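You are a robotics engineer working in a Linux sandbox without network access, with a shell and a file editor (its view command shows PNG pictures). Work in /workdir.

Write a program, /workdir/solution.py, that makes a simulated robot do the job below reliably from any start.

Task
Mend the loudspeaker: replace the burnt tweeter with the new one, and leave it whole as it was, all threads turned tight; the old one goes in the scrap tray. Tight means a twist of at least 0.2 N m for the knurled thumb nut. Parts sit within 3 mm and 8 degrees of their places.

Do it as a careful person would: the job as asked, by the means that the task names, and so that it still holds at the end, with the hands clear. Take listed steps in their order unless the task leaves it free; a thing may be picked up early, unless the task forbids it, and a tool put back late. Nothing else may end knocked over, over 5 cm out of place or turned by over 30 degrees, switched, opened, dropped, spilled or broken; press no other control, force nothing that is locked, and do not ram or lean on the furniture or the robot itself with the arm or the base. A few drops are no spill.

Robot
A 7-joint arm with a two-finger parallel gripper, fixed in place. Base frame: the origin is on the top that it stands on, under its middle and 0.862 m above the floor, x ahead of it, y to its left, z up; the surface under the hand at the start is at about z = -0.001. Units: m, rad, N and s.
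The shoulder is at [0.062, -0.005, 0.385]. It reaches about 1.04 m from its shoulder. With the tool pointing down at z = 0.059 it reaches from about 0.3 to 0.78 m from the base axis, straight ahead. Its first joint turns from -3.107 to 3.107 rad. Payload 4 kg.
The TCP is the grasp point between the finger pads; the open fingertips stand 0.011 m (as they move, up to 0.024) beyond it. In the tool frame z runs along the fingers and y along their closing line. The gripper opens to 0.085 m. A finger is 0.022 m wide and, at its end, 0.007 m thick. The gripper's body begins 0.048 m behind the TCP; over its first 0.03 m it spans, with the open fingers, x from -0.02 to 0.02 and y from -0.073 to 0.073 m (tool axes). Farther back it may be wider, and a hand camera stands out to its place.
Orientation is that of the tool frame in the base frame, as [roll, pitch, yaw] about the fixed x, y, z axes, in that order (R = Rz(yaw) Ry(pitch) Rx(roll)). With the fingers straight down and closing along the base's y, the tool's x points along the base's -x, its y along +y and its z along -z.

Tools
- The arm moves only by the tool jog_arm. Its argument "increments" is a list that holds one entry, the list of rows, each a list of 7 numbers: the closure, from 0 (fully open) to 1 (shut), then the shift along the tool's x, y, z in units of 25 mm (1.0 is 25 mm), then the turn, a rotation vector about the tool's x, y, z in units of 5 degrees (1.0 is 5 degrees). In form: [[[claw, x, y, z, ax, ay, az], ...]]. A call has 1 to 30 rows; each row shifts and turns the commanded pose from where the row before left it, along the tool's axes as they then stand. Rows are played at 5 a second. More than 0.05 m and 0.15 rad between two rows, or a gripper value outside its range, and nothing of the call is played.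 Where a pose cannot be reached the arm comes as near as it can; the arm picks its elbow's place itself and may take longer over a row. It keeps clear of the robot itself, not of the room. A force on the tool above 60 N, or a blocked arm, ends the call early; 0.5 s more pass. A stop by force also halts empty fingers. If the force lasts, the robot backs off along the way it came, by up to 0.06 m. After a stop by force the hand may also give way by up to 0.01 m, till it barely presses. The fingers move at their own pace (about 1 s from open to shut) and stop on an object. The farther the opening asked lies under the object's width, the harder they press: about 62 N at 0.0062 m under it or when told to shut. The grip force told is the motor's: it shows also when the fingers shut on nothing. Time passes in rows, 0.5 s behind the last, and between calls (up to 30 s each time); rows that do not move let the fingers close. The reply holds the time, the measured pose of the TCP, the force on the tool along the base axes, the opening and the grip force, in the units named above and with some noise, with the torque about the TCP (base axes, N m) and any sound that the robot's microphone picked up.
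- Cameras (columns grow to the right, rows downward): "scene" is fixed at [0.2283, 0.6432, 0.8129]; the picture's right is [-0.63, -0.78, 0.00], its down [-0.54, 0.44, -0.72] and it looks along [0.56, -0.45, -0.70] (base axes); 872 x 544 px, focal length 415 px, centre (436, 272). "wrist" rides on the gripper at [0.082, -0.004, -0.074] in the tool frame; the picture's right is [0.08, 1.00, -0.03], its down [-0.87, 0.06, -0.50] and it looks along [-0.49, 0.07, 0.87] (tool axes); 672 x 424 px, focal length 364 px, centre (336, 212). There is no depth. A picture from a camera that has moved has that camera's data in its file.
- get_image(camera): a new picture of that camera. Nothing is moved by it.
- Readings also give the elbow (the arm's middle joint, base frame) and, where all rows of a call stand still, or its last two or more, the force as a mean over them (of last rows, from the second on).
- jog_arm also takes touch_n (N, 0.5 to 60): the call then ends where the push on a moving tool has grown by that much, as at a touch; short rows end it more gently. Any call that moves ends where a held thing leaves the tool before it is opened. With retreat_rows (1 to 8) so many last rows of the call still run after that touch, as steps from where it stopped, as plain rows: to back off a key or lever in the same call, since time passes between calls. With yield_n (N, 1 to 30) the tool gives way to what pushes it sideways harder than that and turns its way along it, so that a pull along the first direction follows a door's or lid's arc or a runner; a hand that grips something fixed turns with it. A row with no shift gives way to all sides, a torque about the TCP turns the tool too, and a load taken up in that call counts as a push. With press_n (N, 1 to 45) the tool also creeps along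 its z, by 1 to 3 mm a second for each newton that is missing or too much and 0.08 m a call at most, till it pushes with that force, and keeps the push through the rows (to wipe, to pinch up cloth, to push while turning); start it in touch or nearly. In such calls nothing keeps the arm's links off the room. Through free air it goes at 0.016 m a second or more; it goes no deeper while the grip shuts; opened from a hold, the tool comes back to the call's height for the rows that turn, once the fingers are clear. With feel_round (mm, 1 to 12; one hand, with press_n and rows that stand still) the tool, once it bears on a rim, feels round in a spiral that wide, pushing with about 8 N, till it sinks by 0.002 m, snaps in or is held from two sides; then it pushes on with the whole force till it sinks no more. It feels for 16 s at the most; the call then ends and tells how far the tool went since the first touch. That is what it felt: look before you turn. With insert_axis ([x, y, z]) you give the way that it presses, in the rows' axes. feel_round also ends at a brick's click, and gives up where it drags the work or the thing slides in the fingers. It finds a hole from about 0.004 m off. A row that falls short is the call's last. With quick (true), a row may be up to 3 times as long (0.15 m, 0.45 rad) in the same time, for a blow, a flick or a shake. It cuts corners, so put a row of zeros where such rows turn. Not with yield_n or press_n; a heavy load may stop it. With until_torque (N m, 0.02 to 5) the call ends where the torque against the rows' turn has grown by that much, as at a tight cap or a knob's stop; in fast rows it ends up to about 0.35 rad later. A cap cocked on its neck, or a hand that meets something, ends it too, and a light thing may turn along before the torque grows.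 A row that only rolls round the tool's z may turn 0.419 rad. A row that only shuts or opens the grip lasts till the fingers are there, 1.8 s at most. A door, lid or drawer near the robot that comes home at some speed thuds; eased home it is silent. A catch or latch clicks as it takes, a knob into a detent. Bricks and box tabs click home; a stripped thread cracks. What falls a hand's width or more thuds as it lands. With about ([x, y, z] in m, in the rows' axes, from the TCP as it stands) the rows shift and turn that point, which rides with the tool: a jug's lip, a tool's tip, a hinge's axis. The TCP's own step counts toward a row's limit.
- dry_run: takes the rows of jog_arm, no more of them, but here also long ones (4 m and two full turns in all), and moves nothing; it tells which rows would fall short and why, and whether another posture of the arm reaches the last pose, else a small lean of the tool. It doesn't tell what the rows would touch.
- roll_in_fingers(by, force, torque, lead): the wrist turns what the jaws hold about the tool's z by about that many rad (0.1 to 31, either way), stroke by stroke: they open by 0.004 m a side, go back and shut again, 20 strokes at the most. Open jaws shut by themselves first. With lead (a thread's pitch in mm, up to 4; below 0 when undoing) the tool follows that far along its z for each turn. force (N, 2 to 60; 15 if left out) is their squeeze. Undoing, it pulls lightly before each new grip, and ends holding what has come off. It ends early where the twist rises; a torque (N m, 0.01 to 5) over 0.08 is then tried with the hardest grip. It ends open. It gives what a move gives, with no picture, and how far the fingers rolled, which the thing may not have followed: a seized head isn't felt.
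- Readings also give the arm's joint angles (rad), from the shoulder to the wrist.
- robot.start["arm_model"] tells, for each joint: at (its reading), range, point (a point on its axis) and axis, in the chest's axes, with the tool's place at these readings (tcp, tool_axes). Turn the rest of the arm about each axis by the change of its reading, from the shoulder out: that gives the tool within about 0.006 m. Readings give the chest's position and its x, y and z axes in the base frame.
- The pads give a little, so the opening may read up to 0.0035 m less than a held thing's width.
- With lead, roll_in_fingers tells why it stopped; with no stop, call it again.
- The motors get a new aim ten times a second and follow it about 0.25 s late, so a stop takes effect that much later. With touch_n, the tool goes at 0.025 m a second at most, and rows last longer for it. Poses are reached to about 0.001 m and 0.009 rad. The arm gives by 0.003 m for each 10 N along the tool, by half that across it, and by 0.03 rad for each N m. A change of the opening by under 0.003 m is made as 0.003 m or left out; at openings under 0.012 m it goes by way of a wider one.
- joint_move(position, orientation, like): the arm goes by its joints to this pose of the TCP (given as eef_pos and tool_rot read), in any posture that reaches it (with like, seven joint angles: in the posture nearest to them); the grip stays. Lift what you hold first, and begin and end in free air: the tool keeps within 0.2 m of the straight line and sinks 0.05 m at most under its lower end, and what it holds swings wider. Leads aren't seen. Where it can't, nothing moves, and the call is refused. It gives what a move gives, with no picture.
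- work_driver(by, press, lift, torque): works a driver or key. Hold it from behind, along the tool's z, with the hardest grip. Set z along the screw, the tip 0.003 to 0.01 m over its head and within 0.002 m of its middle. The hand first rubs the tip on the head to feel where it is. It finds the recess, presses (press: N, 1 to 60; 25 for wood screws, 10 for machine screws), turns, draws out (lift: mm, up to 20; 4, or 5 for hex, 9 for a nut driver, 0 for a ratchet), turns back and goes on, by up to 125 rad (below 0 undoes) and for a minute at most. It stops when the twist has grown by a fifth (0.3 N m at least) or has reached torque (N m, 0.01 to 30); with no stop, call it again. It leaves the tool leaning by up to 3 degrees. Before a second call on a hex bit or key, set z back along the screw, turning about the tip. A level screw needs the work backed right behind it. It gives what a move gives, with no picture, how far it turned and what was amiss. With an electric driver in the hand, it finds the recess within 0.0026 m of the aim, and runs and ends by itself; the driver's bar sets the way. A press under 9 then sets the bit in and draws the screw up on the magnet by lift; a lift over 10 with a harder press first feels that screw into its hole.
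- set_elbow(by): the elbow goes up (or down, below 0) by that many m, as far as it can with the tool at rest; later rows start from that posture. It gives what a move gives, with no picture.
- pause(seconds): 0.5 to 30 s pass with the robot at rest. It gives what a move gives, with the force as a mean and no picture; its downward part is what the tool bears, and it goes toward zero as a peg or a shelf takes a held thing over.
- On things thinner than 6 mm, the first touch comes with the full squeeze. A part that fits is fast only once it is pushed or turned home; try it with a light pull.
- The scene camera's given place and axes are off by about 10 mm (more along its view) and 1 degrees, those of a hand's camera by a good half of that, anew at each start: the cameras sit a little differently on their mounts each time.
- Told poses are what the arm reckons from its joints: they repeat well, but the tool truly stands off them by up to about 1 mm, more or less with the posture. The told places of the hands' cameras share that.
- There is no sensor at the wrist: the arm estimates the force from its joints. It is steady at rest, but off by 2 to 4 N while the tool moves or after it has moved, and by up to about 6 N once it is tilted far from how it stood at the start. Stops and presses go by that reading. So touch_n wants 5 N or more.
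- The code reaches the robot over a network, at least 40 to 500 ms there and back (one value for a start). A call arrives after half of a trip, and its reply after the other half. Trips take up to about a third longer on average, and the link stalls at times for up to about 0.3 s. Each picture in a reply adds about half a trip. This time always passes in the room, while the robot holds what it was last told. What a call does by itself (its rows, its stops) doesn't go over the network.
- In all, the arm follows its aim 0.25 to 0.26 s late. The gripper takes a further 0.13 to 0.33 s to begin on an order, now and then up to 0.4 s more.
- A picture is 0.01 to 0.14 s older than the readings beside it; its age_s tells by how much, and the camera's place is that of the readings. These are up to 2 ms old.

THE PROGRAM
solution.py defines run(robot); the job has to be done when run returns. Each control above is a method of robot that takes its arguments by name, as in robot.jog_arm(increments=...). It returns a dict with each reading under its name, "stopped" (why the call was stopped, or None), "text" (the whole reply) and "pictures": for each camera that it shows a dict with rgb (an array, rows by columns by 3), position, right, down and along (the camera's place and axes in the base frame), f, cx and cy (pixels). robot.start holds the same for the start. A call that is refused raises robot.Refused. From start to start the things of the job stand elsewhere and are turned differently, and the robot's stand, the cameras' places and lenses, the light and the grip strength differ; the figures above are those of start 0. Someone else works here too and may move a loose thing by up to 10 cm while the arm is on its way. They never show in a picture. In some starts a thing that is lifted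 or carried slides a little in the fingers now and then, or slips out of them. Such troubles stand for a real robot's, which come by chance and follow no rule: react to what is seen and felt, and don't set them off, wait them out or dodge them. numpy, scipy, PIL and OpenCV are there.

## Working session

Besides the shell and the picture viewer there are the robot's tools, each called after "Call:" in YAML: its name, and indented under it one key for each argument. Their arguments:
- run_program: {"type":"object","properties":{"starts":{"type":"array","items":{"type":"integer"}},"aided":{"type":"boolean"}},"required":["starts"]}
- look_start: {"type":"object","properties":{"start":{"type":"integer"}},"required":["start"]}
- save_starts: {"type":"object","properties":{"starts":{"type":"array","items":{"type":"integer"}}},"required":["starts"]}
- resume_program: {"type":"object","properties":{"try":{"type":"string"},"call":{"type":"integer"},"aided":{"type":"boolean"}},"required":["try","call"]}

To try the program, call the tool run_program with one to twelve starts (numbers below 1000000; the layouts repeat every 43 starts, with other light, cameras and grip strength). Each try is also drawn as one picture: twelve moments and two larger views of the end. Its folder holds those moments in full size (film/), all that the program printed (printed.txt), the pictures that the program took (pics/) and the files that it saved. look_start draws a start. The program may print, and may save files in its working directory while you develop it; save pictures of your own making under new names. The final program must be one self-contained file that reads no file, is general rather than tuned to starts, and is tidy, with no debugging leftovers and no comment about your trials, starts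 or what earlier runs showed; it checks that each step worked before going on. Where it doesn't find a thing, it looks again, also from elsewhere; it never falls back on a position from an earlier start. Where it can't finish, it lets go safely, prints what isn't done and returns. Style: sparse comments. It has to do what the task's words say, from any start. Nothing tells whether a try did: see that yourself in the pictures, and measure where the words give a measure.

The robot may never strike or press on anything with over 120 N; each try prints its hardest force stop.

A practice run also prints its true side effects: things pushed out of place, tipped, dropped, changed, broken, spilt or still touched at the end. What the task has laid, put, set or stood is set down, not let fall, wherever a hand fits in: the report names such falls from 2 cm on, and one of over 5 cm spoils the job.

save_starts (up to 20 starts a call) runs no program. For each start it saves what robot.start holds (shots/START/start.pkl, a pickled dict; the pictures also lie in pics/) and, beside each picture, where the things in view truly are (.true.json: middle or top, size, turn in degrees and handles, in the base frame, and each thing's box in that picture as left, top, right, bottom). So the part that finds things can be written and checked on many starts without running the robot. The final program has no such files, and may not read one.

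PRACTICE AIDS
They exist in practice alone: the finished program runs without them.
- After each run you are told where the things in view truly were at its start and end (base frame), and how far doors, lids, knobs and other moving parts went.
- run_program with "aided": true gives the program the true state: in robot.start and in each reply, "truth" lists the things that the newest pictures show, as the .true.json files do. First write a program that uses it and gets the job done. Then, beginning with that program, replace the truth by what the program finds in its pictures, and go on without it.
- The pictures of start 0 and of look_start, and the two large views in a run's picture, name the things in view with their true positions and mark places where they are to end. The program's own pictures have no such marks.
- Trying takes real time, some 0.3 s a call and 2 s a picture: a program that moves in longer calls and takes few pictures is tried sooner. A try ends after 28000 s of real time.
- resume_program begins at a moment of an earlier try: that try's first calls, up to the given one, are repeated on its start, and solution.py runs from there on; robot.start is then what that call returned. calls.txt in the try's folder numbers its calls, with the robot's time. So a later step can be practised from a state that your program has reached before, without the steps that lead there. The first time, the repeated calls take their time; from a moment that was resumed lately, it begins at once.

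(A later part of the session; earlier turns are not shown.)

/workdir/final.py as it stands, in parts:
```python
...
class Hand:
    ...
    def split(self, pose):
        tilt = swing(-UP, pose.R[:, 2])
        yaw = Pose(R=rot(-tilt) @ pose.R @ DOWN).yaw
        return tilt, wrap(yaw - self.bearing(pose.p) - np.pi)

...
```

Call:
run_program:
  starts: [100,101,102,103,104,105,106,107,108,109]
  aided: false

```text
start 100: the program ran to its end; ended at 857 s after 563 calls; force stops 0; side effects: none; picture: runs/025_start100/film.png
truly, at the start (base frame, m): bookshelf loudspeaker cabinet middle [0.616, 0.145, 0.066], turned -177.0 degrees; new tweeter middle [0.391, 0.003, 0.021], turned -166.0 degrees; tweeter clamp bracket middle [0.552, 0.142, 0.112], turned -177.0 degrees; knurled thumb nut middle [0.55, 0.188, 0.122], turned -177.0 degrees; knurled thumb nut middle [0.555, 0.095, 0.122], turned 3.0 degrees; burnt tweeter middle [0.552, 0.142, 0.108], turned -177.0 degrees; scrap tray top [0.851, 0.113, 0.009], turned -41.0 degrees
truly, at the end (base frame, m): bookshelf loudspeaker cabinet middle [0.616, 0.142, 0.066], turned -177.0 degrees; new tweeter middle [0.551, 0.138, 0.108], turned -152.0 degrees; tweeter clamp bracket middle [0.551, 0.138, 0.112], turned -177.0 degrees; knurled thumb nut middle [0.549, 0.185, 0.122], turned -12.0 degrees; knurled thumb nut middle [0.554, 0.092, 0.122], turned -155.0 degrees; burnt tweeter middle [0.851, 0.111, 0.025], turned -170.0 degrees; scrap tray top [0.851, 0.113, 0.009], turned -41.0 degrees; repair board middle [0.646, 0.114, 0.001], turned -170.0 degrees; power valve middle [0.514, -0.109, 0.027], turned -104.0 degrees; power valve middle [0.443, -0.151, 0.027], turned -132.0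 degrees; power valve middle [0.356, -0.129, 0.027], turned -66.0 degrees; carbon record brush middle [0.742, -0.045, 0.013], turned 0.0 degrees; compact disc middle [0.641, -0.13, -0.003], turned -45.0 degrees; work bench middle drawer middle [0.602, 0.027, -0.127], slid to 0.0 (shut 0.0, open 0.346); scrap tray middle [0.851, 0.113, 0.017], turned -41.0 degrees; velvet record pad middle [0.749, -0.148, 0.013], turned 41.0 degrees
truly, parts that move: remote stop key slides from 0 (shut) to 2 (open) mm: -0 at the start, -0 to -0 on the way, -0 at the end; remote next key slides from 0 (shut) to 2 (open) mm: -0 at the start, -0 to -0 on the way, -0 at the end; remote track three key slides from 0 (shut) to 2 (open) mm: -0 at the start, -0 to -0 on the way, -0 at the end; remote pause key slides from 0 (shut) to 2 (open) mm: -0 at the start, -0 to -0 on the way, -0 at the end; remote track six key slides from 0 (shut) to 2 (open) mm: -0 at the start, -0 to -0 on the way, -0 at the end; remote play key slides from 0 (shut) to 2 (open) mm: -0 at the start, -0 to -0 on the way, -0 at the end; remote track two key slides from 0 (shut) to 2 (open) mm: -0 at the start, -0 to -0 on the way, -0 at the end; work bench middle drawer slides from 0 (shut) to 346 (open) mm: 0 at the start, 0 to 0 on the way, 0 at the end
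The new tweeter is fitted, the thumb nuts are tight, and the burnt tweeter is in the tray.

start 101: the program ran to its end; ended at 764 s after 397 calls; force stops 0; side effects: ls plate on the floor; picture: runs/025_start101/film.png
truly, at the start (base frame, m): bookshelf loudspeaker cabinet middle [0.601, -0.088, 0.064], turned -180.0 degrees; new tweeter middle [0.354, -0.054, 0.017], turned 115.0 degrees; tweeter clamp bracket middle [0.531, -0.089, 0.113], turned -180.0 degrees; knurled thumb nut middle [0.531, -0.039, 0.123], turned -180.0 degrees; knurled thumb nut middle [0.532, -0.139, 0.123], turned -180.0 degrees; burnt tweeter middle [0.531, -0.089, 0.109], turned -180.0 degrees; scrap tray top [0.825, -0.124, 0.004], turned 101.0 degrees; power valve middle [0.345, -0.217, 0.023], turned -65.0 degrees; power valve middle [0.3, -0.239, 0.023], turned -152.0 degrees; loudspeaker leaflet middle [0.587, -0.501, 0.145], turned 174.0 degrees; power valve middle [0.256, -0.184, 0.023], turned -72.0 degrees; compact disc middle [0.456, -0.278, -0.009], turned -53.0 degrees
truly, at the end (base frame, m): bookshelf loudspeaker cabinet middle [0.601, -0.088, 0.064], turned -180.0 degrees; new tweeter middle [0.531, -0.089, 0.109], turned 163.0 degrees; knurled thumb nut middle [0.585, -0.033, 0.113], turned 110.0 degrees; knurled thumb nut middle [0.586, -0.145, 0.113], turned 99.0 degrees; burnt tweeter middle [0.826, -0.126, 0.021], turned -180.0 degrees; scrap tray top [0.826, -0.124, 0.004], turned 101.0 degrees; scrap tray middle [0.826, -0.124, 0.012], turned 101.0 degrees; remote track six key middle [0.788, -0.291, 0.01], slid to -0.0 (shut 0.0, open 0.002); remote track eight key middle [0.821, -0.303, 0.01], slid to -0.0 (shut 0.0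, open 0.002); remote track five key middle [0.793, -0.31, 0.01], slid to -0.0 (shut 0.0, open 0.002); remote track three key middle [0.76, -0.299, 0.01], slid to -0.0 (shut 0.0, open 0.002); remote track seven key middle [0.826, -0.322, 0.01], slid to -0.0 (shut 0.0, open 0.002); remote track two key middle [0.764, -0.317, 0.01], slid to -0.0 (shut 0.0, open 0.002); remote track four key middle [0.798, -0.329, 0.01], slid to -0.0 (shut 0.0, open 0.002); remote next key middle [0.731, -0.306, 0.01], slid to -0.0 (shut 0.0, open 0.002); remote control middle [0.773, -0.315, -0.001], turned 104.0 degrees
truly, parts that move: remote stop key slides from 0 (shut) to 2 (open) mm: -0 at the start, -0 to -0 on the way, -0 at the end; remote next key slides from 0 (shut) to 2 (open) mm: -0 at the start, -0 to -0 on the way, -0 at the end; remote track three key slides from 0 (shut) to 2 (open) mm: -0 at the start, -0 to -0 on the way, -0 at the end; remote pause key slides from 0 (shut) to 2 (open) mm: -0 at the start, -0 to -0 on the way, -0 at the end; remote track six key slides from 0 (shut) to 2 (open) mm: -0 at the start, -0 to -0 on the way, -0 at the end; remote play key slides from 0 (shut) to 2 (open) mm: -0 at the start, -0 to -0 on the way, -0 at the end; work bench middle drawer slides from 0 (shut) to 377 (open) mm: 0 at the start, 0 to 0 on the way, 0 at the end; valve tester test key slides from 0 (shut) to 2 (open) mm: -0 at the start, -0 to -0 on the way, -0 at the end
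Stopped: the bracket was not found. Not done: fitting the bracket, fitting the first thumb nut, fitting the second thumb nut, tightening the thumb nuts, the last check.

start 102: the program ran to its end; ended at 1154 s after 784 calls; force stops 0; side effects: none; picture: runs/025_start102/film.png
truly, at the start (base frame, m): bookshelf loudspeaker cabinet middle [0.52, 0.115, 0.076], turned -161.0 degrees; new tweeter middle [0.334, 0.099, 0.024], turned 107.0 degrees; tweeter clamp bracket middle [0.452, 0.091, 0.13], turned -161.0 degrees; knurled thumb nut middle [0.435, 0.141, 0.141], turned -161.0 degrees; knurled thumb nut middle [0.469, 0.042, 0.142], turned -122.0 degrees; burnt tweeter middle [0.452, 0.091, 0.126], turned -161.0 degrees; scrap tray top [0.76, 0.115, 0.009], turned 7.0 degrees; loudspeaker leaflet middle [0.627, -0.291, 0.149], turned -173.0 degrees; carbon record brush middle [0.645, -0.062, 0.011], turned 39.0 degrees; velvet record pad middle [0.629, -0.171, 0.015], turned -15.0 degrees; compact disc middle [0.476, -0.088, -0.003], turned -42.0 degrees; power valve middle [0.368, -0.112, 0.028], turned -106.0 degrees; remote stop key middle [0.719, -0.127, 0.017], slid to -0.0 (shut 0.0, open 0.002); power valve middle [0.326, -0.086, 0.028], turned -135.0 degrees; remote next key middle [0.734, -0.105, 0.017], slid to -0.0 (shut 0.0, open 0.002); remote pause key middle [0.733, -0.137, 0.017], slid to -0.0 (shut 0.0, open 0.002)
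truly, at the end (base frame, m): bookshelf loudspeaker cabinet middle [0.519, 0.116, 0.076], turned -161.0 degrees; new tweeter middle [0.449, 0.093, 0.125], turned -11.0 degrees; tweeter clamp bracket middle [0.449, 0.093, 0.129], turned -161.0 degrees; knurled thumb nut middle [0.434, 0.142, 0.141], turned -30.0 degrees; knurled thumb nut middle [0.467, 0.043, 0.141], turned 175.0 degrees; burnt tweeter middle [0.76, 0.114, 0.028], turned -168.0 degrees; scrap tray top [0.76, 0.115, 0.009], turned 7.0 degrees; power valve middle [0.326, -0.086, 0.028], turned -135.0 degrees; repair board middle [0.526, 0.139, 0.001], turned -173.0 degrees; power valve middle [0.368, -0.112, 0.028], turned -106.0 degrees; power valve middle [0.247, -0.071, 0.028], turned -85.0 degrees; compact disc middle [0.476, -0.088, -0.003], turned -42.0 degrees; carbon record brush middle [0.645, -0.062, 0.011], turned 39.0 degrees; work bench middle drawer middle [0.475, 0.038, -0.137], slid to 0.0 (shut 0.0, open 0.372); velvet record pad middle [0.629, -0.171, 0.015], turned -15.0 degrees
truly, parts that move: remote stop key slides from 0 (shut) to 2 (open) mm: -0 at the start, -0 to -0 on the way, -0 at the end; remote next key slides from 0 (shut) to 2 (open) mm: -0 at the start, -0 to -0 on the way, -0 at the end; remote pause key slides from 0 (shut) to 2 (open) mm: -0 at the start, -0 to -0 on the way, -0 at the end; work bench middle drawer slides from 0 (shut) to 372 (open) mm: 0 at the start, 0 to 0 on the way, 0 at the end; valve tester test key slides from 0 (shut) to 2 (open) mm: -0 at the start, -0 to -0 on the way, -0 at the end; remote track six key slides from 0 (shut) to 2 (open) mm: -0 at the start, -0 to -0 on the way, -0 at the end; remote track eight key slides from 0 (shut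) to 2 (open) mm: -0 at the start, -0 to -0 on the way, -0 at the end; remote track five key slides from 0 (shut) to 2 (open) mm: -0 at the start, -0 to -0 on the way, -0 at the end
The new tweeter is fitted, the thumb nuts are tight, and the burnt tweeter is in the tray.

start 103: the program ran to its end; ended at 981 s after 648 calls; force stops 0; side effects: none; picture: runs/025_start103/film.png
truly, at the start (base frame, m): bookshelf loudspeaker cabinet middle [0.397, 0.336, 0.075], turned -139.0 degrees; new tweeter middle [0.254, 0.171, 0.025], turned -19.0 degrees; tweeter clamp bracket middle [0.348, 0.294, 0.128], turned -139.0 degrees; knurled thumb nut middle [0.318, 0.329, 0.14], turned -128.0 degrees; knurled thumb nut middle [0.378, 0.259, 0.139], turned -139.0 degrees; burnt tweeter middle [0.348, 0.294, 0.124], turned -139.0 degrees; scrap tray top [0.615, 0.412, 0.01], turned 118.0 degrees; loudspeaker leaflet middle [0.679, 0.01, 0.141], turned -147.0 degrees; velvet record pad middle [0.636, 0.105, 0.014], turned 34.0 degrees; power valve middle [0.386, 0.087, 0.028], turned -40.0 degrees; compact disc middle [0.484, 0.102, -0.002], turned -72.0 degrees; carbon record brush middle [0.563, 0.187, 0.01], turned 55.0 degrees; remote stop key middle [0.658, 0.217, 0.016], slid to -0.0 (shut 0.0, open 0.002); remote pause key middle [0.67, 0.208, 0.016], slid to -0.0 (shut 0.0, open 0.002); power valve middle [0.345, -0.005, 0.028], turned -105.0 degrees; remote open key middle [0.683, 0.199, 0.016], slid to -0.0 (shut 0.0, open 0.002)
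truly, at the end (base frame, m): bookshelf loudspeaker cabinet middle [0.397, 0.334, 0.075], turned -139.0 degrees; new tweeter middle [0.348, 0.293, 0.124], turned 40.0 degrees; tweeter clamp bracket middle [0.348, 0.294, 0.128], turned -140.0 degrees; knurled thumb nut middle [0.318, 0.328, 0.139], turned -93.0 degrees; knurled thumb nut middle [0.378, 0.258, 0.139], turned -128.0 degrees; burnt tweeter middle [0.615, 0.41, 0.028], turned -146.0 degrees; scrap tray top [0.615, 0.412, 0.01], turned 118.0 degrees; power valve middle [0.386, 0.087, 0.028], turned -40.0 degrees; repair board middle [0.42, 0.324, 0.002], turned -147.0 degrees; power valve middle [0.345, -0.005, 0.028], turned -105.0 degrees; power valve middle [0.266, -0.014, 0.028], turned -13.0 degrees; compact disc middle [0.484, 0.102, -0.002], turned -72.0 degrees; carbon record brush middle [0.563, 0.187, 0.01], turned 55.0 degrees; work bench middle drawer middle [0.413, 0.225, -0.128], slid to 0.0 (shut 0.0, open 0.35)
truly, parts that move: remote stop key slides from 0 (shut) to 2 (open) mm: -0 at the start, -0 to -0 on the way, -0 at the end; remote pause key slides from 0 (shut) to 2 (open) mm: -0 at the start, -0 to -0 on the way, -0 at the end; remote open key slides from 0 (shut) to 2 (open) mm: -0 at the start, -0 to -0 on the way, -0 at the end; remote next key slides from 0 (shut) to 2 (open) mm: -0 at the start, -0 to -0 on the way, -0 at the end; remote track three key slides from 0 (shut) to 2 (open) mm: -0 at the start, -0 to -0 on the way, -0 at the end; work bench middle drawer slides from 0 (shut) to 350 (open) mm: 0 at the start, 0 to 0 on the way, 0 at the end; valve tester test key slides from 0 (shut) to 2 (open) mm: -0 at the start, -0 to -0 on the way, -0 at the end; record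 washer suction lips slides from 0 (shut) to 3 (open) mm: -0 at the start, -0 to -0 on the way, -0 at the end
The new tweeter is fitted, the thumb nuts are tight, and the burnt tweeter is in the tray.

start 104: the program ran to its end; ended at 1019 s after 760 calls; force stops 1, the hardest at 60 N; side effects: none; picture: runs/025_start104/film.png
truly, at the start (base frame, m): bookshelf loudspeaker cabinet middle [0.665, -0.028, 0.065], turned -174.0 degrees; new tweeter middle [0.496, 0.042, 0.019], turned -40.0 degrees; tweeter clamp bracket middle [0.6, -0.035, 0.112], turned -174.0 degrees; knurled thumb nut middle [0.595, 0.012, 0.124], turned -59.0 degrees; knurled thumb nut middle [0.605, -0.081, 0.124], turned 29.0 degrees; burnt tweeter middle [0.6, -0.035, 0.109], turned -174.0 degrees; scrap tray top [0.869, -0.057, 0.006], turned 6.0 degrees; power valve middle [0.52, -0.225, 0.024], turned -137.0 degrees; repair board middle [0.663, -0.008, -0.002], turned -178.0 degrees; compact disc middle [0.597, -0.203, -0.006], turned -88.0 degrees; power valve middle [0.364, -0.177, 0.024], turned -114.0 degrees; power valve middle [0.36, -0.233, 0.024], turned -136.0 degrees; carbon record brush middle [0.695, -0.225, 0.006], turned 32.0 degrees
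truly, at the end (base frame, m): bookshelf loudspeaker cabinet middle [0.668, -0.028, 0.065], turned -175.0 degrees; new tweeter middle [0.603, -0.034, 0.108], turned -172.0 degrees; tweeter clamp bracket middle [0.603, -0.034, 0.112], turned -175.0 degrees; knurled thumb nut middle [0.599, 0.013, 0.122], turned -119.0 degrees; knurled thumb nut middle [0.608, -0.081, 0.122], turned -1.0 degrees; burnt tweeter middle [0.883, -0.073, 0.023], turned -139.0 degrees; scrap tray top [0.87, -0.057, 0.006], turned 6.0 degrees; repair board middle [0.663, -0.008, -0.002], turned -178.0 degrees; power valve middle [0.52, -0.225, 0.024], turned -137.0 degrees; power valve middle [0.364, -0.177, 0.024], turned -114.0 degrees; compact disc middle [0.597, -0.203, -0.006], turned -88.0 degrees; power valve middle [0.36, -0.233, 0.024], turned -136.0 degrees; carbon record brush middle [0.695, -0.225, 0.006], turned 32.0 degrees; scrap tray middle [0.87, -0.057, 0.014], turned 6.0 degrees
truly, parts that move: remote stop key slides from 0 (shut) to 2 (open) mm: -0 at the start, -0 to -0 on the way, -0 at the end; remote next key slides from 0 (shut) to 2 (open) mm: -0 at the start, -0 to -0 on the way, -0 at the end; remote track three key slides from 0 (shut) to 2 (open) mm: -0 at the start, -0 to -0 on the way, -0 at the end; remote track six key slides from 0 (shut) to 2 (open) mm: -0 at the start, -0 to -0 on the way, -0 at the end; remote pause key slides from 0 (shut) to 2 (open) mm: -0 at the start, -0 to -0 on the way, -0 at the end; record washer suction lips slides from 0 (shut) to 3 (open) mm: -0 at the start, -0 to -0 on the way, -0 at the end; valve tester test key slides from 0 (shut) to 2 (open) mm: -0 at the start, -0 to -0 on the way, -0 at the end; valve tester power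 switch turns from 0 (shut) to 36 (open) degrees: -0 at the start, -0 to -0 on the way, -0 at the end
The new tweeter is fitted, the thumb nuts are tight, and the burnt tweeter is in the tray.

start 105: the program ran to its end; ended at 1375 s after 887 calls; force stops 0; side effects: none; picture: runs/025_start105/film.png
truly, at the start (base frame, m): bookshelf loudspeaker cabinet middle [0.659, -0.172, 0.066], turned 160.0 degrees; new tweeter middle [0.476, -0.074, 0.022], turned -98.0 degrees; tweeter clamp bracket middle [0.599, -0.15, 0.112], turned 160.0 degrees; knurled thumb nut middle [0.615, -0.107, 0.123], turned -125.0 degrees; knurled thumb nut middle [0.583, -0.192, 0.122], turned 33.0 degrees; burnt tweeter middle [0.599, -0.15, 0.108], turned 160.0 degrees; scrap tray top [0.823, -0.257, 0.01], turned -15.0 degrees
truly, at the end (base frame, m): bookshelf loudspeaker cabinet middle [0.661, -0.169, 0.066], turned 158.0 degrees; new tweeter middle [0.602, -0.145, 0.108], turned -154.0 degrees; tweeter clamp bracket middle [0.602, -0.144, 0.112], turned 157.0 degrees; knurled thumb nut middle [0.619, -0.103, 0.121], turned -152.0 degrees; knurled thumb nut middle [0.585, -0.188, 0.121], turned -91.0 degrees; burnt tweeter middle [0.807, -0.277, 0.027], turned 153.0 degrees; scrap tray top [0.825, -0.257, 0.01], turned -15.0 degrees; repair board middle [0.624, -0.176, 0.002], turned 167.0 degrees; power valve middle [0.355, -0.302, 0.028], turned -66.0 degrees; compact disc middle [0.472, -0.345, -0.001], turned -148.0 degrees; power valve middle [0.267, -0.234, 0.028], turned -127.0 degrees; carbon record brush middle [0.659, -0.378, 0.017], turned -4.0 degrees; power valve middle [0.33, -0.35, 0.028], turned -74.0 degrees; scrap tray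 middle [0.825, -0.257, 0.018], turned -15.0 degrees
truly, parts that move: remote stop key slides from 0 (shut) to 2 (open) mm: -0 at the start, -0 to -0 on the way, -0 at the end; remote next key slides from 0 (shut) to 2 (open) mm: -0 at the start, -0 to -0 on the way, -0 at the end; remote pause key slides from 0 (shut) to 2 (open) mm: -0 at the start, -0 to -0 on the way, -0 at the end; remote track three key slides from 0 (shut) to 2 (open) mm: -0 at the start, -0 to -0 on the way, -0 at the end; remote play key slides from 0 (shut) to 2 (open) mm: -0 at the start, -0 to -0 on the way, -0 at the end; remote track six key slides from 0 (shut) to 2 (open) mm: -0 at the start, -0 to -0 on the way, -0 at the end; work bench middle drawer slides from 0 (shut) to 349 (open) mm: 0 at the start, 0 to 0 on the way, 0 at the end; remote track two key slides from 0 (shut) to 2 (open) mm: -0 at the start, -0 to -0 on the way, -0 at the end
The new tweeter is fitted, the thumb nuts are tight, and the burnt tweeter is in the tray.

start 106: the program ran to its end; ended at 1204 s after 738 calls; force stops 0; side effects: none; picture: runs/025_start106/film.png
truly, at the start (base frame, m): bookshelf loudspeaker cabinet middle [0.65, 0.06, 0.078], turned -162.0 degrees; new tweeter middle [0.434, 0.028, 0.027], turned 91.0 degrees; tweeter clamp bracket middle [0.582, 0.038, 0.131], turned -162.0 degrees; knurled thumb nut middle [0.566, 0.087, 0.142], turned -162.0 degrees; knurled thumb nut middle [0.597, -0.011, 0.143], turned -6.0 degrees; burnt tweeter middle [0.582, 0.038, 0.127], turned -162.0 degrees; scrap tray top [0.88, 0.038, 0.012], turned 6.0 degrees; power valve middle [0.512, -0.217, 0.029], turned -71.0 degrees; power valve middle [0.453, -0.14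, 0.029], turned -73.0 degrees; power valve middle [0.414, -0.195, 0.029], turned -47.0 degrees; compact disc middle [0.599, -0.177, -0.001], turned -99.0 degrees; loudspeaker leaflet middle [0.756, -0.355, 0.146], turned -173.0 degrees; valve tester test key middle [0.27, -0.3, 0.075], slid to -0.0 (shut 0.0, open 0.002); carbon record brush middle [0.771, -0.115, 0.017], turned -9.0 degrees; valve tester middle [0.285, -0.343, 0.068], turned -173.0 degrees; repair board middle [0.656, 0.046, 0.003], turned -173.0 degrees
truly, at the end (base frame, m): bookshelf loudspeaker cabinet middle [0.65, 0.061, 0.078], turned -163.0 degrees; new tweeter middle [0.582, 0.041, 0.127], turned 165.0 degrees; tweeter clamp bracket middle [0.581, 0.04, 0.131], turned -163.0 degrees; knurled thumb nut middle [0.567, 0.089, 0.142], turned -149.0 degrees; knurled thumb nut middle [0.597, -0.009, 0.142], turned 124.0 degrees; burnt tweeter middle [0.888, 0.026, 0.031], turned 163.0 degrees; scrap tray top [0.88, 0.038, 0.012], turned 6.0 degrees; repair board middle [0.656, 0.046, 0.003], turned -173.0 degrees; power valve middle [0.453, -0.14, 0.029], turned -73.0 degrees; power valve middle [0.414, -0.195, 0.029], turned -47.0 degrees; power valve middle [0.512, -0.217, 0.029], turned -71.0 degrees; compact disc middle [0.599, -0.177, -0.001], turned -99.0 degrees; carbon record brush middle [0.771, -0.115, 0.017], turned -9.0 degrees; work bench middle drawer middle [0.621, -0.041, -0.131], slid to 0.0 (shut 0.0, open 0.36)
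truly, parts that move: valve tester test key slides from 0 (shut) to 2 (open) mm: -0 at the start, -0 to -0 on the way, -0 at the end; remote stop key slides from 0 (shut) to 2 (open) mm: -0 at the start, -0 to -0 on the way, -0 at the end; work bench middle drawer slides from 0 (shut) to 360 (open) mm: 0 at the start, 0 to 0 on the way, 0 at the end; work bench right drawer slides from 0 (shut) to 360 (open) mm: 0 at the start, 0 to 0 on the way, 0 at the end; remote track six key slides from 0 (shut) to 2 (open) mm: -0 at the start, -0 to -0 on the way, -0 at the end; remote track three key slides from 0 (shut) to 2 (open) mm: -0 at the start, -0 to -0 on the way, -0 at the end; remote next key slides from 0 (shut) to 2 (open) mm: -0 at the start, -0 to -0 on the way, -0 at the end; remote track five key slides from 0 (shut) to 2 (open) mm: -0 at the start, -0 to -0 on the way, -0 at the end
The new tweeter is fitted, the thumb nuts are tight, and the burnt tweeter is in the tray.

start 107: the program ran to its end; ended at 1085 s after 770 calls; force stops 0; side effects: none; picture: runs/025_start107/film.png
truly, at the start (base frame, m): bookshelf loudspeaker cabinet middle [0.683, -0.017, 0.072], turned 167.0 degrees; new tweeter middle [0.493, 0.061, 0.026], turned 75.0 degrees; tweeter clamp bracket middle [0.614, -0.002, 0.12], turned 167.0 degrees; knurled thumb nut middle [0.625, 0.047, 0.131], turned 167.0 degrees; knurled thumb nut middle [0.603, -0.052, 0.131], turned 167.0 degrees; burnt tweeter middle [0.614, -0.002, 0.117], turned 167.0 degrees
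truly, at the end (base frame, m): bookshelf loudspeaker cabinet middle [0.677, -0.017, 0.072], turned 167.0 degrees; new tweeter middle [0.608, -0.001, 0.117], turned -58.0 degrees; tweeter clamp bracket middle [0.608, 0.0, 0.12], turned 167.0 degrees; knurled thumb nut middle [0.621, 0.049, 0.131], turned 103.0 degrees; knurled thumb nut middle [0.597, -0.05, 0.131], turned -171.0 degrees; burnt tweeter middle [0.906, -0.055, 0.03], turned 119.0 degrees; repair board middle [0.659, -0.022, 0.004], turned 179.0 degrees; power valve middle [0.456, -0.229, 0.032], turned -51.0 degrees; power valve middle [0.4, -0.236, 0.032], turned -95.0 degrees; power valve middle [0.31, -0.172, 0.032], turned -32.0 degrees; compact disc middle [0.566, -0.275, 0.001], turned -146.0 degrees; carbon record brush middle [0.734, -0.242, 0.014], turned 37.0 degrees; work bench middle drawer middle [0.576, -0.115, -0.133], slid to 0.0 (shut 0.0, open 0.37); scrap tray middle [0.887, -0.058, 0.02], turned 59.0 degrees
truly, parts that move: remote stop key slides from 0 (shut) to 2 (open) mm: -0 at the start, -0 to -0 on the way, -0 at the end; remote next key slides from 0 (shut) to 2 (open) mm: -0 at the start, -0 to -0 on the way, -0 at the end; remote track three key slides from 0 (shut) to 2 (open) mm: -0 at the start, -0 to -0 on the way, -0 at the end; remote pause key slides from 0 (shut) to 2 (open) mm: -0 at the start, -0 to -0 on the way, -0 at the end; remote track six key slides from 0 (shut) to 2 (open) mm: -0 at the start, -0 to -0 on the way, -0 at the end; remote play key slides from 0 (shut) to 2 (open) mm: -0 at the start, -0 to -0 on the way, -0 at the end; work bench middle drawer slides from 0 (shut) to 370 (open) mm: 0 at the start, 0 to 0 on the way, 0 at the end; remote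 track eight key slides from 0 (shut) to 2 (open) mm: -0 at the start, -0 to -0 on the way, -0 at the end
The new tweeter is fitted, the thumb nuts are tight, and the burnt tweeter is in the tray.

start 108: the program ran to its end; ended at 1211 s after 733 calls; force stops 0; side effects: none; picture: runs/025_start108/film.png
truly, at the start (base frame, m): bookshelf loudspeaker cabinet middle [0.667, 0.171, 0.062], turned -161.0 degrees; new tweeter middle [0.405, 0.135, 0.019], turned 94.0 degrees; tweeter clamp bracket middle [0.61, 0.151, 0.107], turned -161.0 degrees; knurled thumb nut middle [0.596, 0.192, 0.117], turned -1.0 degrees; knurled thumb nut middle [0.625, 0.11, 0.116], turned -161.0 degrees; burnt tweeter middle [0.61, 0.151, 0.103], turned -161.0 degrees; scrap tray top [0.888, 0.219, 0.007], turned 63.0 degrees; valve tester test key middle [0.318, -0.179, 0.067], slid to -0.0 (shut 0.0, open 0.002); valve tester middle [0.337, -0.218, 0.061], turned -166.0 degrees; valve tester cord middle [0.558, -0.308, 0.012]; power valve middle [0.423, -0.075, 0.024], turned -66.0 degrees; power valve middle [0.472, -0.063, 0.024], turned -79.0 degrees; valve tester plug middle [0.664, -0.405, 0.043], turned -166.0 degrees; surface cleaner bottle middle [0.21, -0.482, 0.092], turned 104.0 degrees; power valve middle [0.555, -0.012, 0.024], turned -68.0 degrees; compact disc middle [0.611, -0.037, -0.005], turned -117.0 degrees
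truly, at the end (base frame, m): bookshelf loudspeaker cabinet middle [0.665, 0.153, 0.062], turned -171.0 degrees; new tweeter middle [0.605, 0.143, 0.103], turned 76.0 degrees; tweeter clamp bracket middle [0.605, 0.143, 0.106], turned -171.0 degrees; knurled thumb nut middle [0.599, 0.186, 0.116], turned 39.0 degrees; knurled thumb nut middle [0.613, 0.101, 0.116], turned 126.0 degrees; burnt tweeter middle [0.889, 0.218, 0.023], turned -123.0 degrees; scrap tray top [0.888, 0.218, 0.007], turned 63.0 degrees; repair board middle [0.662, 0.199, -0.001], turned -165.0 degrees; power valve middle [0.555, -0.012, 0.024], turned -68.0 degrees; carbon record brush middle [0.753, 0.023, 0.009], turned -40.0 degrees; compact disc middle [0.611, -0.037, -0.005], turned -117.0 degrees; power valve middle [0.472, -0.063, 0.024], turned -79.0 degrees; scrap tray middle [0.888, 0.218, 0.014], turned 63.0 degrees; power valve middle [0.423, -0.075, 0.024], turned -66.0 degrees; velvet record pad middle [0.774, -0.072, 0.011], turned 18.0 degrees; work bench middle drawer middle [0.615, 0.103, -0.126], slid to 0.0 (shut 0.0, open 0.338)
truly, parts that move: valve tester test key slides from 0 (shut) to 2 (open) mm: -0 at the start, -0 to -0 on the way, -0 at the end; work bench middle drawer slides from 0 (shut) to 338 (open) mm: 0 at the start, 0 to 0 on the way, 0 at the end; remote stop key slides from 0 (shut) to 2 (open) mm: -0 at the start, -0 to -0 on the way, -0 at the end; remote pause key slides from 0 (shut) to 2 (open) mm: -0 at the start, -0 to -0 on the way, -0 at the end; remote next key slides from 0 (shut) to 2 (open) mm: -0 at the start, -0 to -0 on the way, -0 at the end; remote track three key slides from 0 (shut) to 2 (open) mm: -0 at the start, -0 to -0 on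 the way, -0 at the end; remote play key slides from 0 (shut) to 2 (open) mm: -0 at the start, -0 to -0 on the way, -0 at the end; work bench right drawer slides from 0 (shut) to 338 (open) mm: 0 at the start, 0 to 0 on the way, 0 at the end
The new tweeter is fitted, the thumb nuts are tight, and the burnt tweeter is in the tray.

start 109: the program ran to its end; ended at 1285 s after 968 calls; force stops 0; side effects: none; picture: runs/025_start109/film.png
truly, at the start (base frame, m): bookshelf loudspeaker cabinet middle [0.153, 0.524, 0.072], turned 66.0 degrees; new tweeter middle [0.201, 0.802, 0.024], turned -61.0 degrees; tweeter clamp bracket middle [0.183, 0.589, 0.123], turned 66.0 degrees; knurled thumb nut middle [0.229, 0.568, 0.135], turned 123.0 degrees; knurled thumb nut middle [0.136, 0.61, 0.134], turned 66.0 degrees; burnt tweeter middle [0.183, 0.589, 0.119], turned 66.0 degrees; scrap tray top [0.039, 0.315, 0.01], turned 88.0 degrees; carbon record brush middle [-0.065, 0.47, 0.017], turned -81.0 degrees; remote track three key middle [-0.112, 0.375, 0.017], slid to -0.0 (shut 0.0, open 0.002); loudspeaker leaflet middle [-0.287, 0.581, 0.154], turned 75.0 degrees; remote track six key middle [-0.11, 0.348, 0.017], slid to -0.0 (shut 0.0, open 0.002); velvet record pad middle [-0.167, 0.507, 0.017], turned -132.0 degrees; remote control middle [-0.129, 0.365, 0.006], turned 5.0 degrees; scrap tray middle [0.039, 0.315, 0.019], turned 88.0 degrees; compact disc middle [-0.07, 0.628, -0.003], turned 137.0 degrees; repair board middle [0.162, 0.515, 0.001], turned 75.0 degrees
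truly, at the end (base frame, m): bookshelf loudspeaker cabinet middle [0.157, 0.524, 0.072], turned 64.0 degrees; new tweeter middle [0.189, 0.588, 0.119], turned -69.0 degrees; tweeter clamp bracket middle [0.189, 0.589, 0.123], turned 64.0 degrees; knurled thumb nut middle [0.234, 0.566, 0.134], turned -72.0 degrees; knurled thumb nut middle [0.142, 0.61, 0.134], turned 13.0 degrees; burnt tweeter middle [0.04, 0.316, 0.028], turned 112.0 degrees; scrap tray top [0.04, 0.315, 0.01], turned 88.0 degrees; repair board middle [0.163, 0.515, 0.001], turned 75.0 degrees; power valve middle [-0.02, 0.79, 0.03], turned -156.0 degrees; carbon record brush middle [-0.065, 0.47, 0.017], turned -81.0 degrees; compact disc middle [-0.07, 0.628, -0.003], turned 137.0 degrees; power valve middle [0.078, 0.887, 0.03], turned 161.0 degrees; power valve middle [-0.011, 0.841, 0.03], turned 170.0 degrees; scrap tray middle [0.04, 0.315, 0.019], turned 88.0 degrees
truly, parts that move: remote track three key slides from 0 (shut) to 2 (open) mm: -0 at the start, -0 to -0 on the way, -0 at the end; remote track six key slides from 0 (shut) to 2 (open) mm: -0 at the start, -0 to -0 on the way, -0 at the end; remote stop key slides from 0 (shut) to 2 (open) mm: -0 at the start, -0 to -0 on the way, -0 at the end; remote next key slides from 0 (shut) to 2 (open) mm: -0 at the start, -0 to -0 on the way, -0 at the end; remote pause key slides from 0 (shut) to 2 (open) mm: -0 at the start, -0 to -0 on the way, -0 at the end; remote play key slides from 0 (shut) to 2 (open) mm: -0 at the start, -0 to -0 on the way, -0 at the end; remote open key slides from 0 (shut) to 2 (open) mm: -0 at the start, -0 to -0 on the way, -0 at the end; valve tester test key slides from 0 (shut) to 2 (open) mm: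 -0 at the start, -0 to -0 on the way, -0 at the end
The new tweeter is fitted, the thumb nuts are tight, and the burnt tweeter is in the tray.
```

View /workdir/runs/025_start101/film.png

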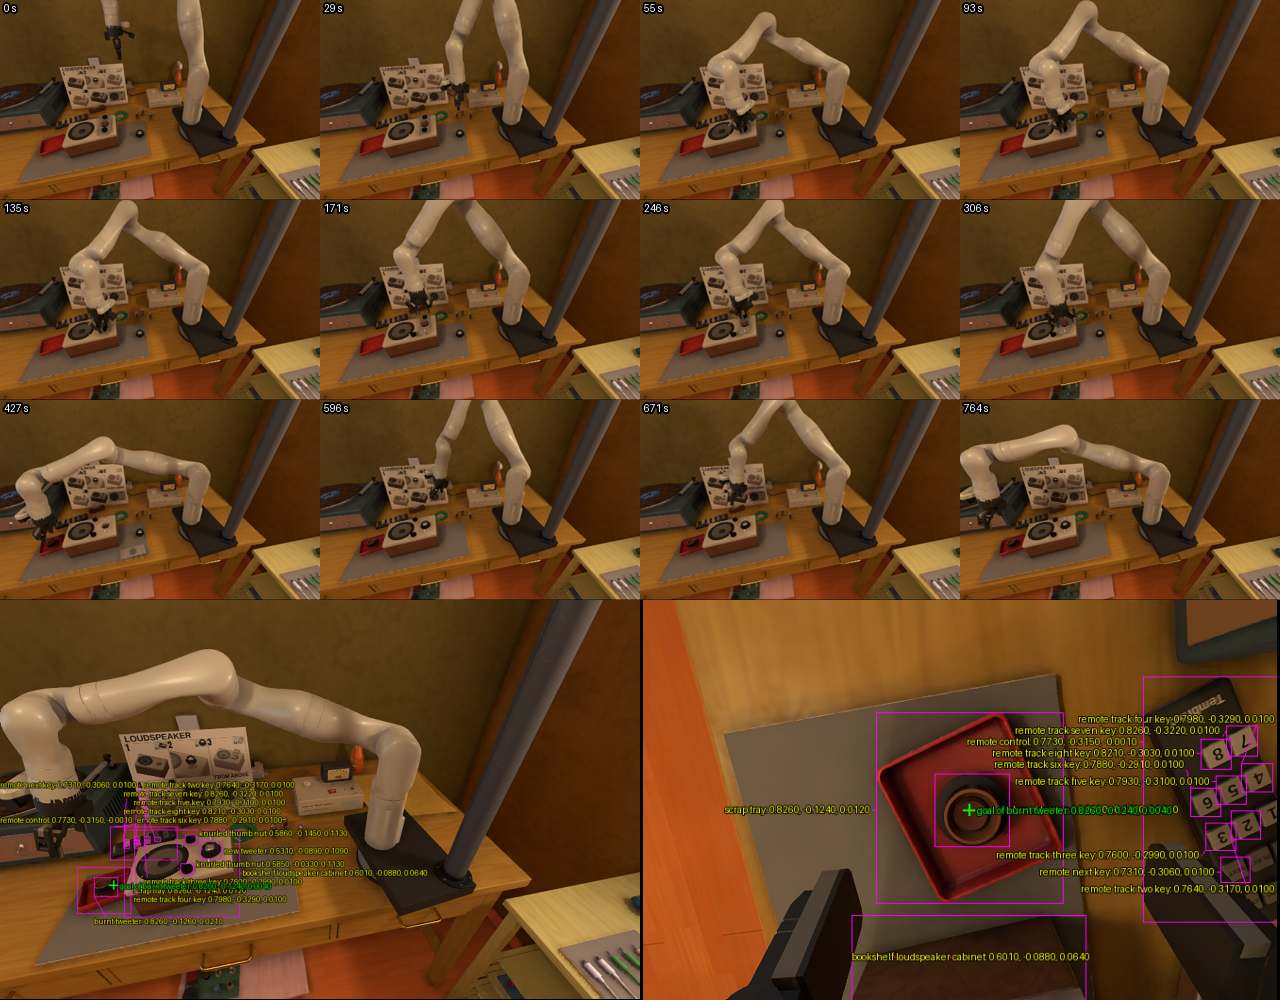

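```bash
cd /workdir && cp solution.py v025.py && ls runs/025_start101 && ls runs/025_start101/pics | wc -l && head -5 runs/025_start101/calls.txt | cut -c1-400 && grep -n -i "left the\|thud\|heard" runs/025_start101/calls.txt | cut -c1-400; grep -n -i "force" runs/025_start104/calls.txt | cut -c1-300 | head
```

```text
calls.txt
film
film.png
pics
printed.txt
solution.py
254
1 1.3 s jog_arm
2 1.5 s get_image
3 6.5 s jog_arm
4 6.6 s get_image
5 9.7 s jog_arm
```

```bash
cd /workdir && awk '$2>430 && $2<600' runs/025_start101/calls.txt | tr '\n' ';' ; echo; ls runs/025_start101/pics | grep png | tr '\n' ' ' | cut -c1-300; ls runs/025_start101/film; grep -c get_image runs/025_start101/calls.txt
```

```text
216 434.2 s jog_arm;217 434.4 s get_image;218 435.6 s jog_arm;219 437.4 s jog_arm;220 438.3 s jog_arm;221 441.4 s jog_arm;222 443.3 s jog_arm;223 445.4 s jog_arm;224 448.7 s jog_arm;225 448.9 s get_image;226 450.7 s jog_arm;227 451.6 s jog_arm;228 454.8 s jog_arm;229 456.2 s jog_arm;230 457.9 s jog_arm;231 458.1 s get_image;232 461.1 s jog_arm;233 461.2 s get_image;234 462.6 s jog_arm;235 464.5 s jog_arm;236 467.8 s jog_arm;237 469.5 s jog_arm;238 471.6 s jog_arm;239 474.8 s jog_arm;240 476.6 s jog_arm;241 477.4 s jog_arm;242 481.9 s jog_arm;243 482.1 s get_image;244 484.7 s jog_arm;245 484.9 s get_image;246 486.8 s jog_arm;247 487.0 s get_image;248 495.3 s jog_arm;249 495.4 s get_image;250 503.9 s jog_arm;251 504.1 s get_image;252 512.5 s jog_arm;253 512.7 s get_image;254 514.3 s jog_arm;255 514.5 s get_image;256 515.9 s jog_arm;257 516.0 s get_image;258 518.4 s jog_arm;259 518.6 s get_image;260 526.8 s jog_arm;261 526.9 s get_image;262 529.0 s jog_arm;263 529.2 s get_image;264 531.0 s jog_arm;265 531.2 s get_image;266 533.9 s jog_arm;267 534.0 s get_image;268 535.7 s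 jog_arm;269 535.8 s get_image;270 537.3 s jog_arm;271 537.4 s get_image;272 540.0 s jog_arm;273 540.2 s get_image;274 547.7 s jog_arm;275 547.9 s get_image;276 549.9 s jog_arm;277 550.1 s get_image;278 551.9 s jog_arm;279 552.2 s get_image;280 554.1 s jog_arm;281 554.4 s get_image;282 556.4 s jog_arm;283 556.5 s get_image;284 558.3 s jog_arm;285 558.5 s get_image;286 562.5 s jog_arm;287 562.7 s get_image;288 573.0 s jog_arm;289 573.2 s get_image;290 574.8 s jog_arm;291 575.0 s get_image;292 576.4 s jog_arm;293 576.5 s get_image;294 578.2 s jog_arm;295 578.4 s get_image;296 580.2 s jog_arm;297 580.4 s get_image;298 581.8 s jog_arm;299 581.9 s get_image;300 584.9 s jog_arm;301 585.1 s get_image;302 595.7 s jog_arm;303 595.9 s get_image;304 597.9 s jog_arm;305 598.1 s get_image;306 599.9 s jog_arm;
000_scene.png 000_wrist.png 002_scene.png 004_wrist.png 007_wrist.png 010_wrist.png 012_wrist.png 015_wrist.png 017_wrist.png 020_wrist.png 022_wrist.png 025_wrist.png 027_wrist.png 029_wrist.png 032_wrist.png 034_wrist.png 037_wrist.png 044_wrist.png 101_wrist.png 107_wrist.png 109_wrist.png 116_wr
00_0s.png
01_29s.png
02_55s.png
03_93s.png
04_135s.png
05_171s.png
06_246s.png
07_306s.png
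08_427s.png
09_596s.png
10_671s.png
11_764s.png
125
```

```bash
cd /workdir && cat > mont.py <<'E'
import sys,cv2,glob,numpy as np
d=sys.argv[1];a,b=int(sys.argv[2]),int(sys.argv[3]);cols=int(sys.argv[4]) if len(sys.argv)>4 else 3
fs=[f for f in sorted(glob.glob(f'runs/{d}/pics/*_wrist.png'),key=lambda f:int(f.split('/')[-1].split('_')[0])) if a<=int(f.split('/')[-1].split('_')[0])<=b]
w=1500//cols;ims=[]
for f in fs:
    im=cv2.imread(f);im=cv2.resize(im,(w,int(w*im.shape[0]/im.shape[1])));im=(255*(im/255)**.7).astype(np.uint8)
    cv2.putText(im,f.split('/')[-1].split('_')[0],(5,22),0,.7,(0,255,255),2);ims.append(im)
while len(ims)%cols: ims.append(ims[0]*0)
cv2.imwrite('m.png',np.vstack([np.hstack(ims[i:i+cols]) for i in range(0,len(ims),cols)]));print(len(fs))
E
python3 mont.py 025_start101 217 255
```

```text
8
```

View /workdir/m.png

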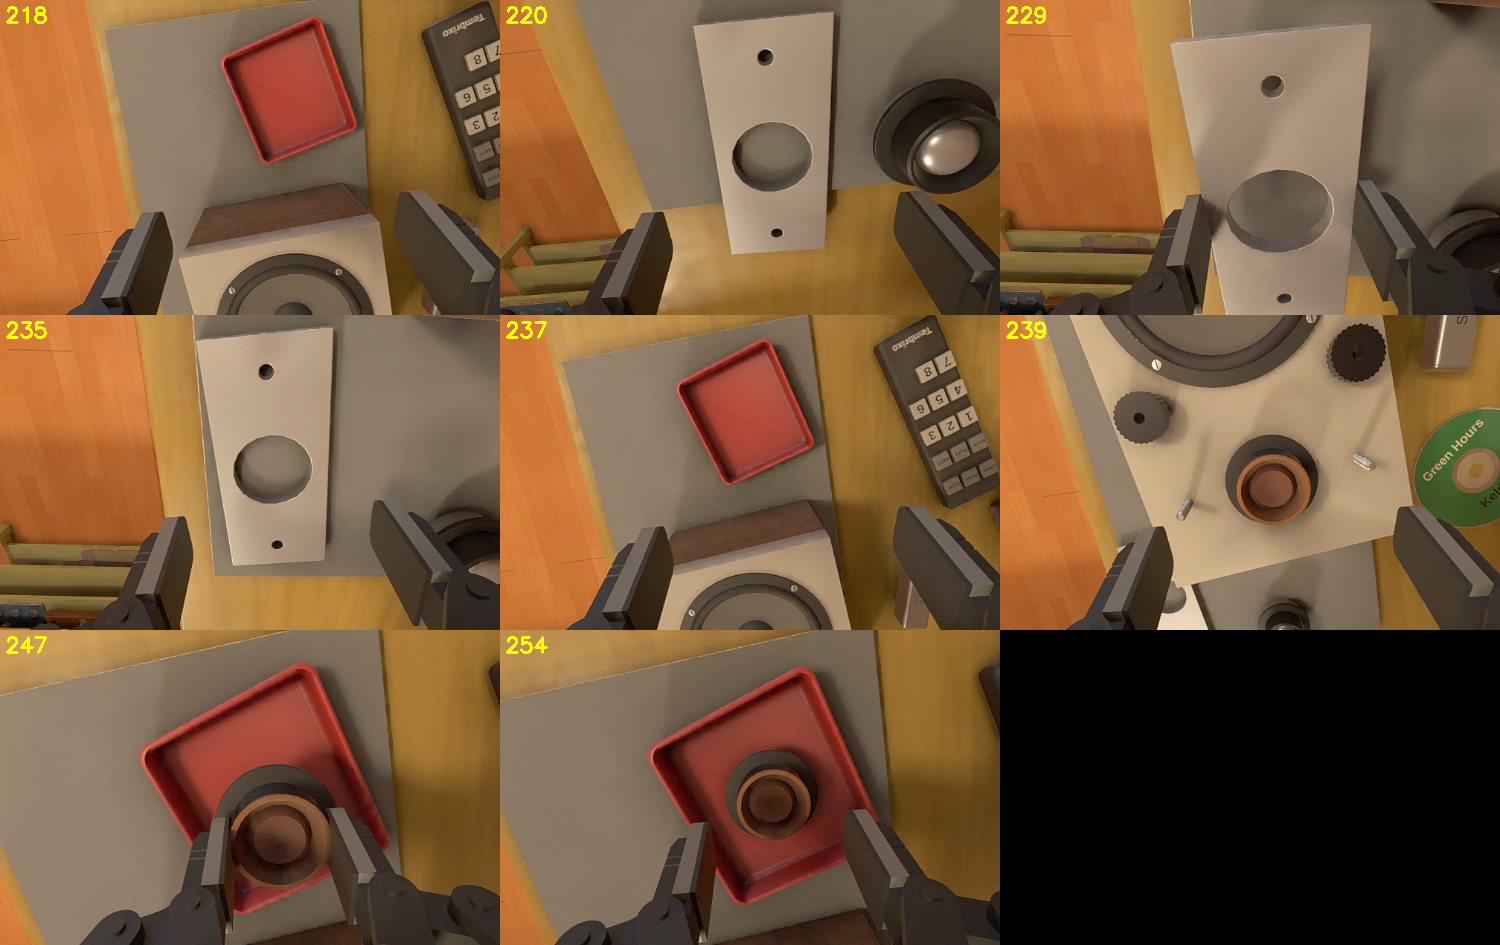

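```bash
cd /workdir && python3 mont.py 025_start101 255 305 3
```

```text
15
```

View /workdir/m.png

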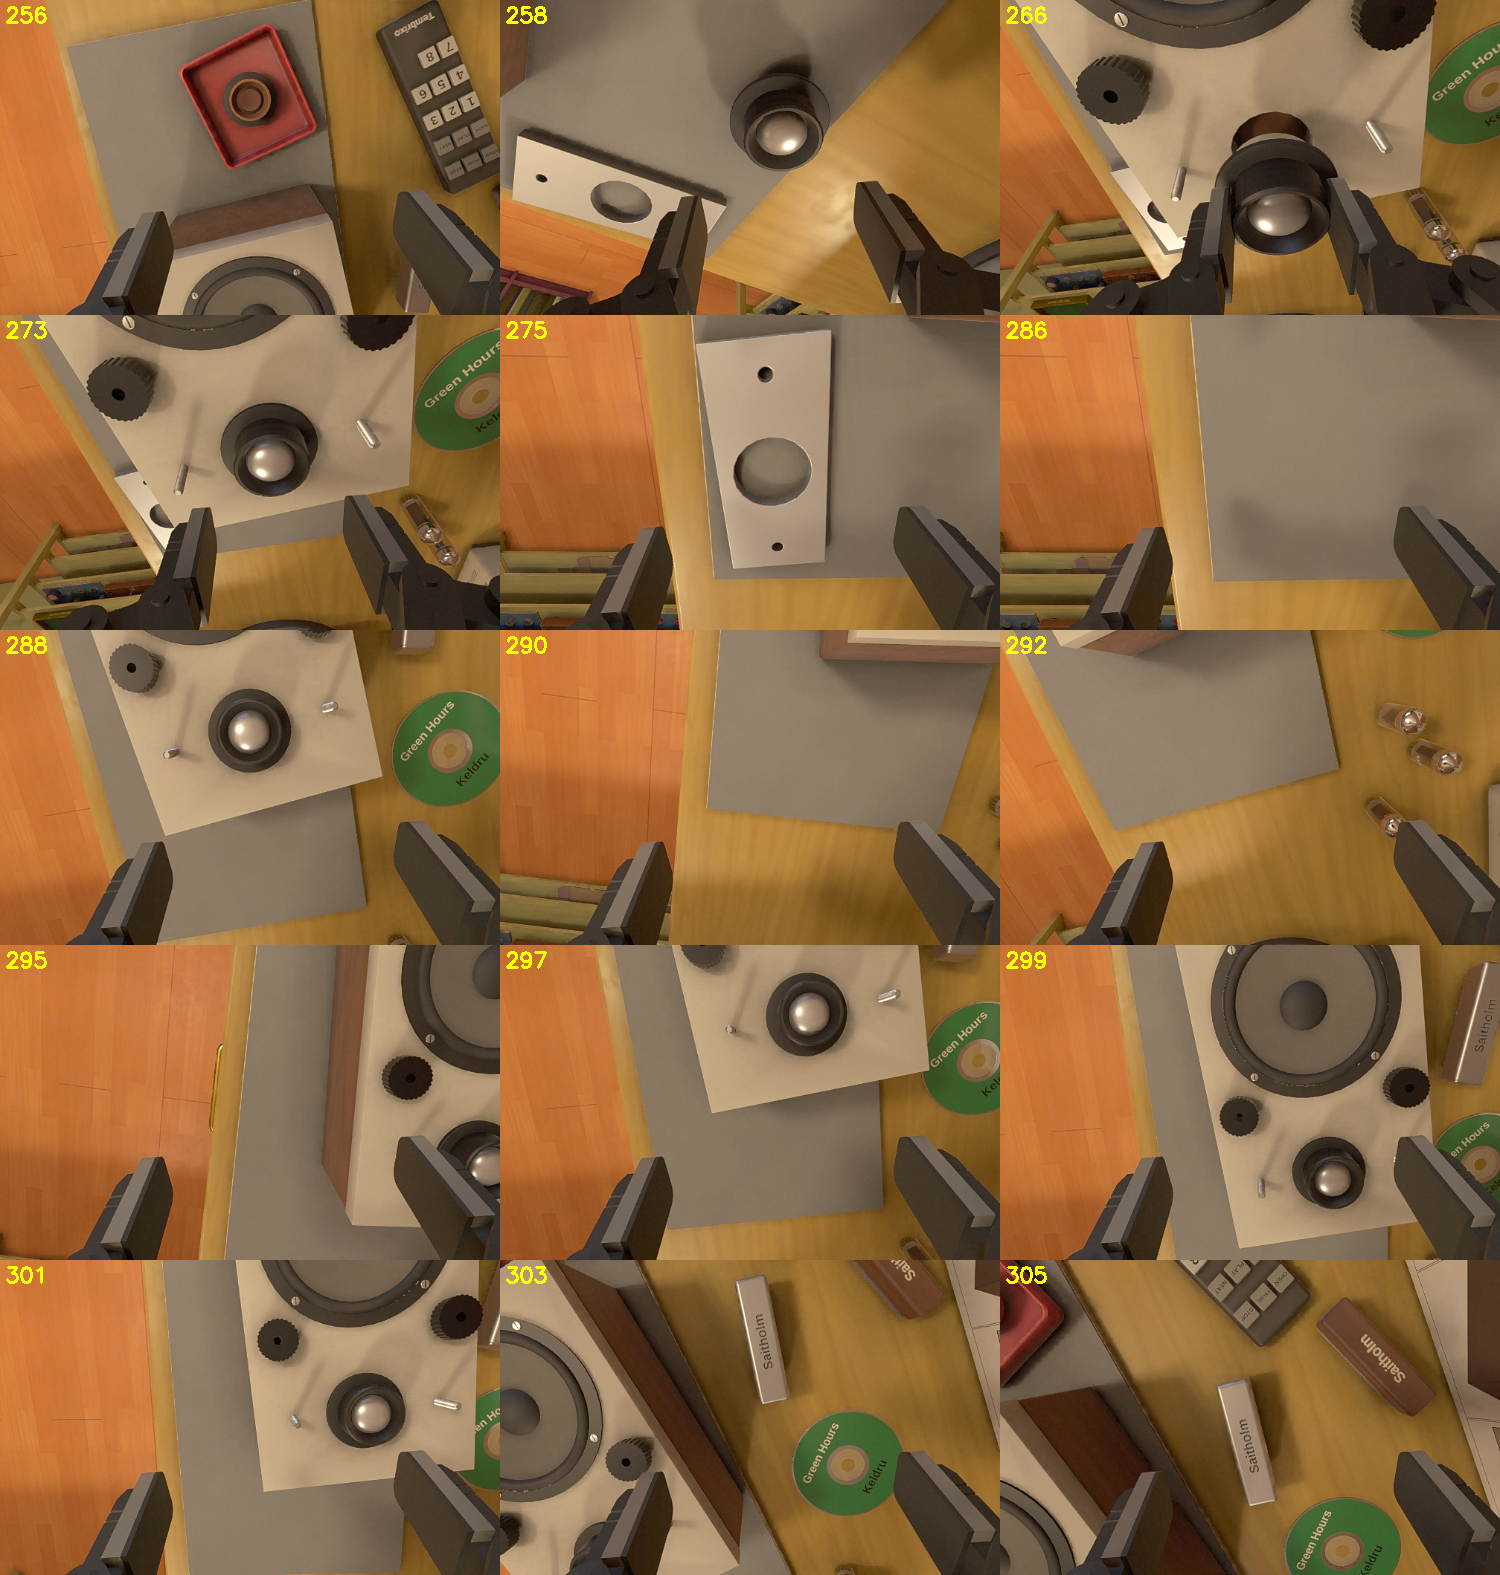

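```bash
cd /workdir && ls runs/025_start104/pics | grep wrist.png | sed 's/_wrist.png//' | sort -n | tr '\n' ' '; echo; grep -v "jog_arm\|get_image" runs/025_start104/calls.txt | head -20; awk 'NF>4' runs/025_start104/calls.txt | head; cat runs/025_start104/pics/004_wrist.json | head -c 600
```

```text
000 004 007 009 012 014 016 019 021 024 026 028 031 033 036 043 100 105 108 114 164 171 173 175 177 185 191 194 197 205 212 214 216 225 230 232 235 237 239 241 243 245 253 260 271 278 286 293 301 307 309 318 324 326 366 373 378 380 419 434 436 438 458 473 475 477 497 513 515 517 537 552 554 556 576 591 593 595 598 600 602 604 606 608 610 612 614 616 618 620 622 624 626 628 630 635 651 653 655 657 659 661 663 665 667 669 671 673 675 677 679 681 683 685 687 689 695 711 713 715 717 719 721 723 725 727 729 731 733 735 737 739 741 743 745 747 749 755 771 773 775 777 779 781 784 786 788 790 792 794 796 798 800 802 804 806 808 810 815 
318 595.4 s set_elbow
368 699.4 s set_elbow
639 933.9 s set_elbow
698 975.2 s set_elbow
{"position": [0.6975, -0.0829, 0.4476], "right": [-0.9967, -0.0279, 0.0762], "down": [0.0026, 0.9276, 0.3734], "along": [-0.0811, 0.3724, -0.9245], "f": 365.7, "cx": 336.0, "cy": 212.0, "age_s": 0.05}
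```

```bash
cd /workdir && python3 mont.py 025_start104 205 293 4
```

```text
19
```

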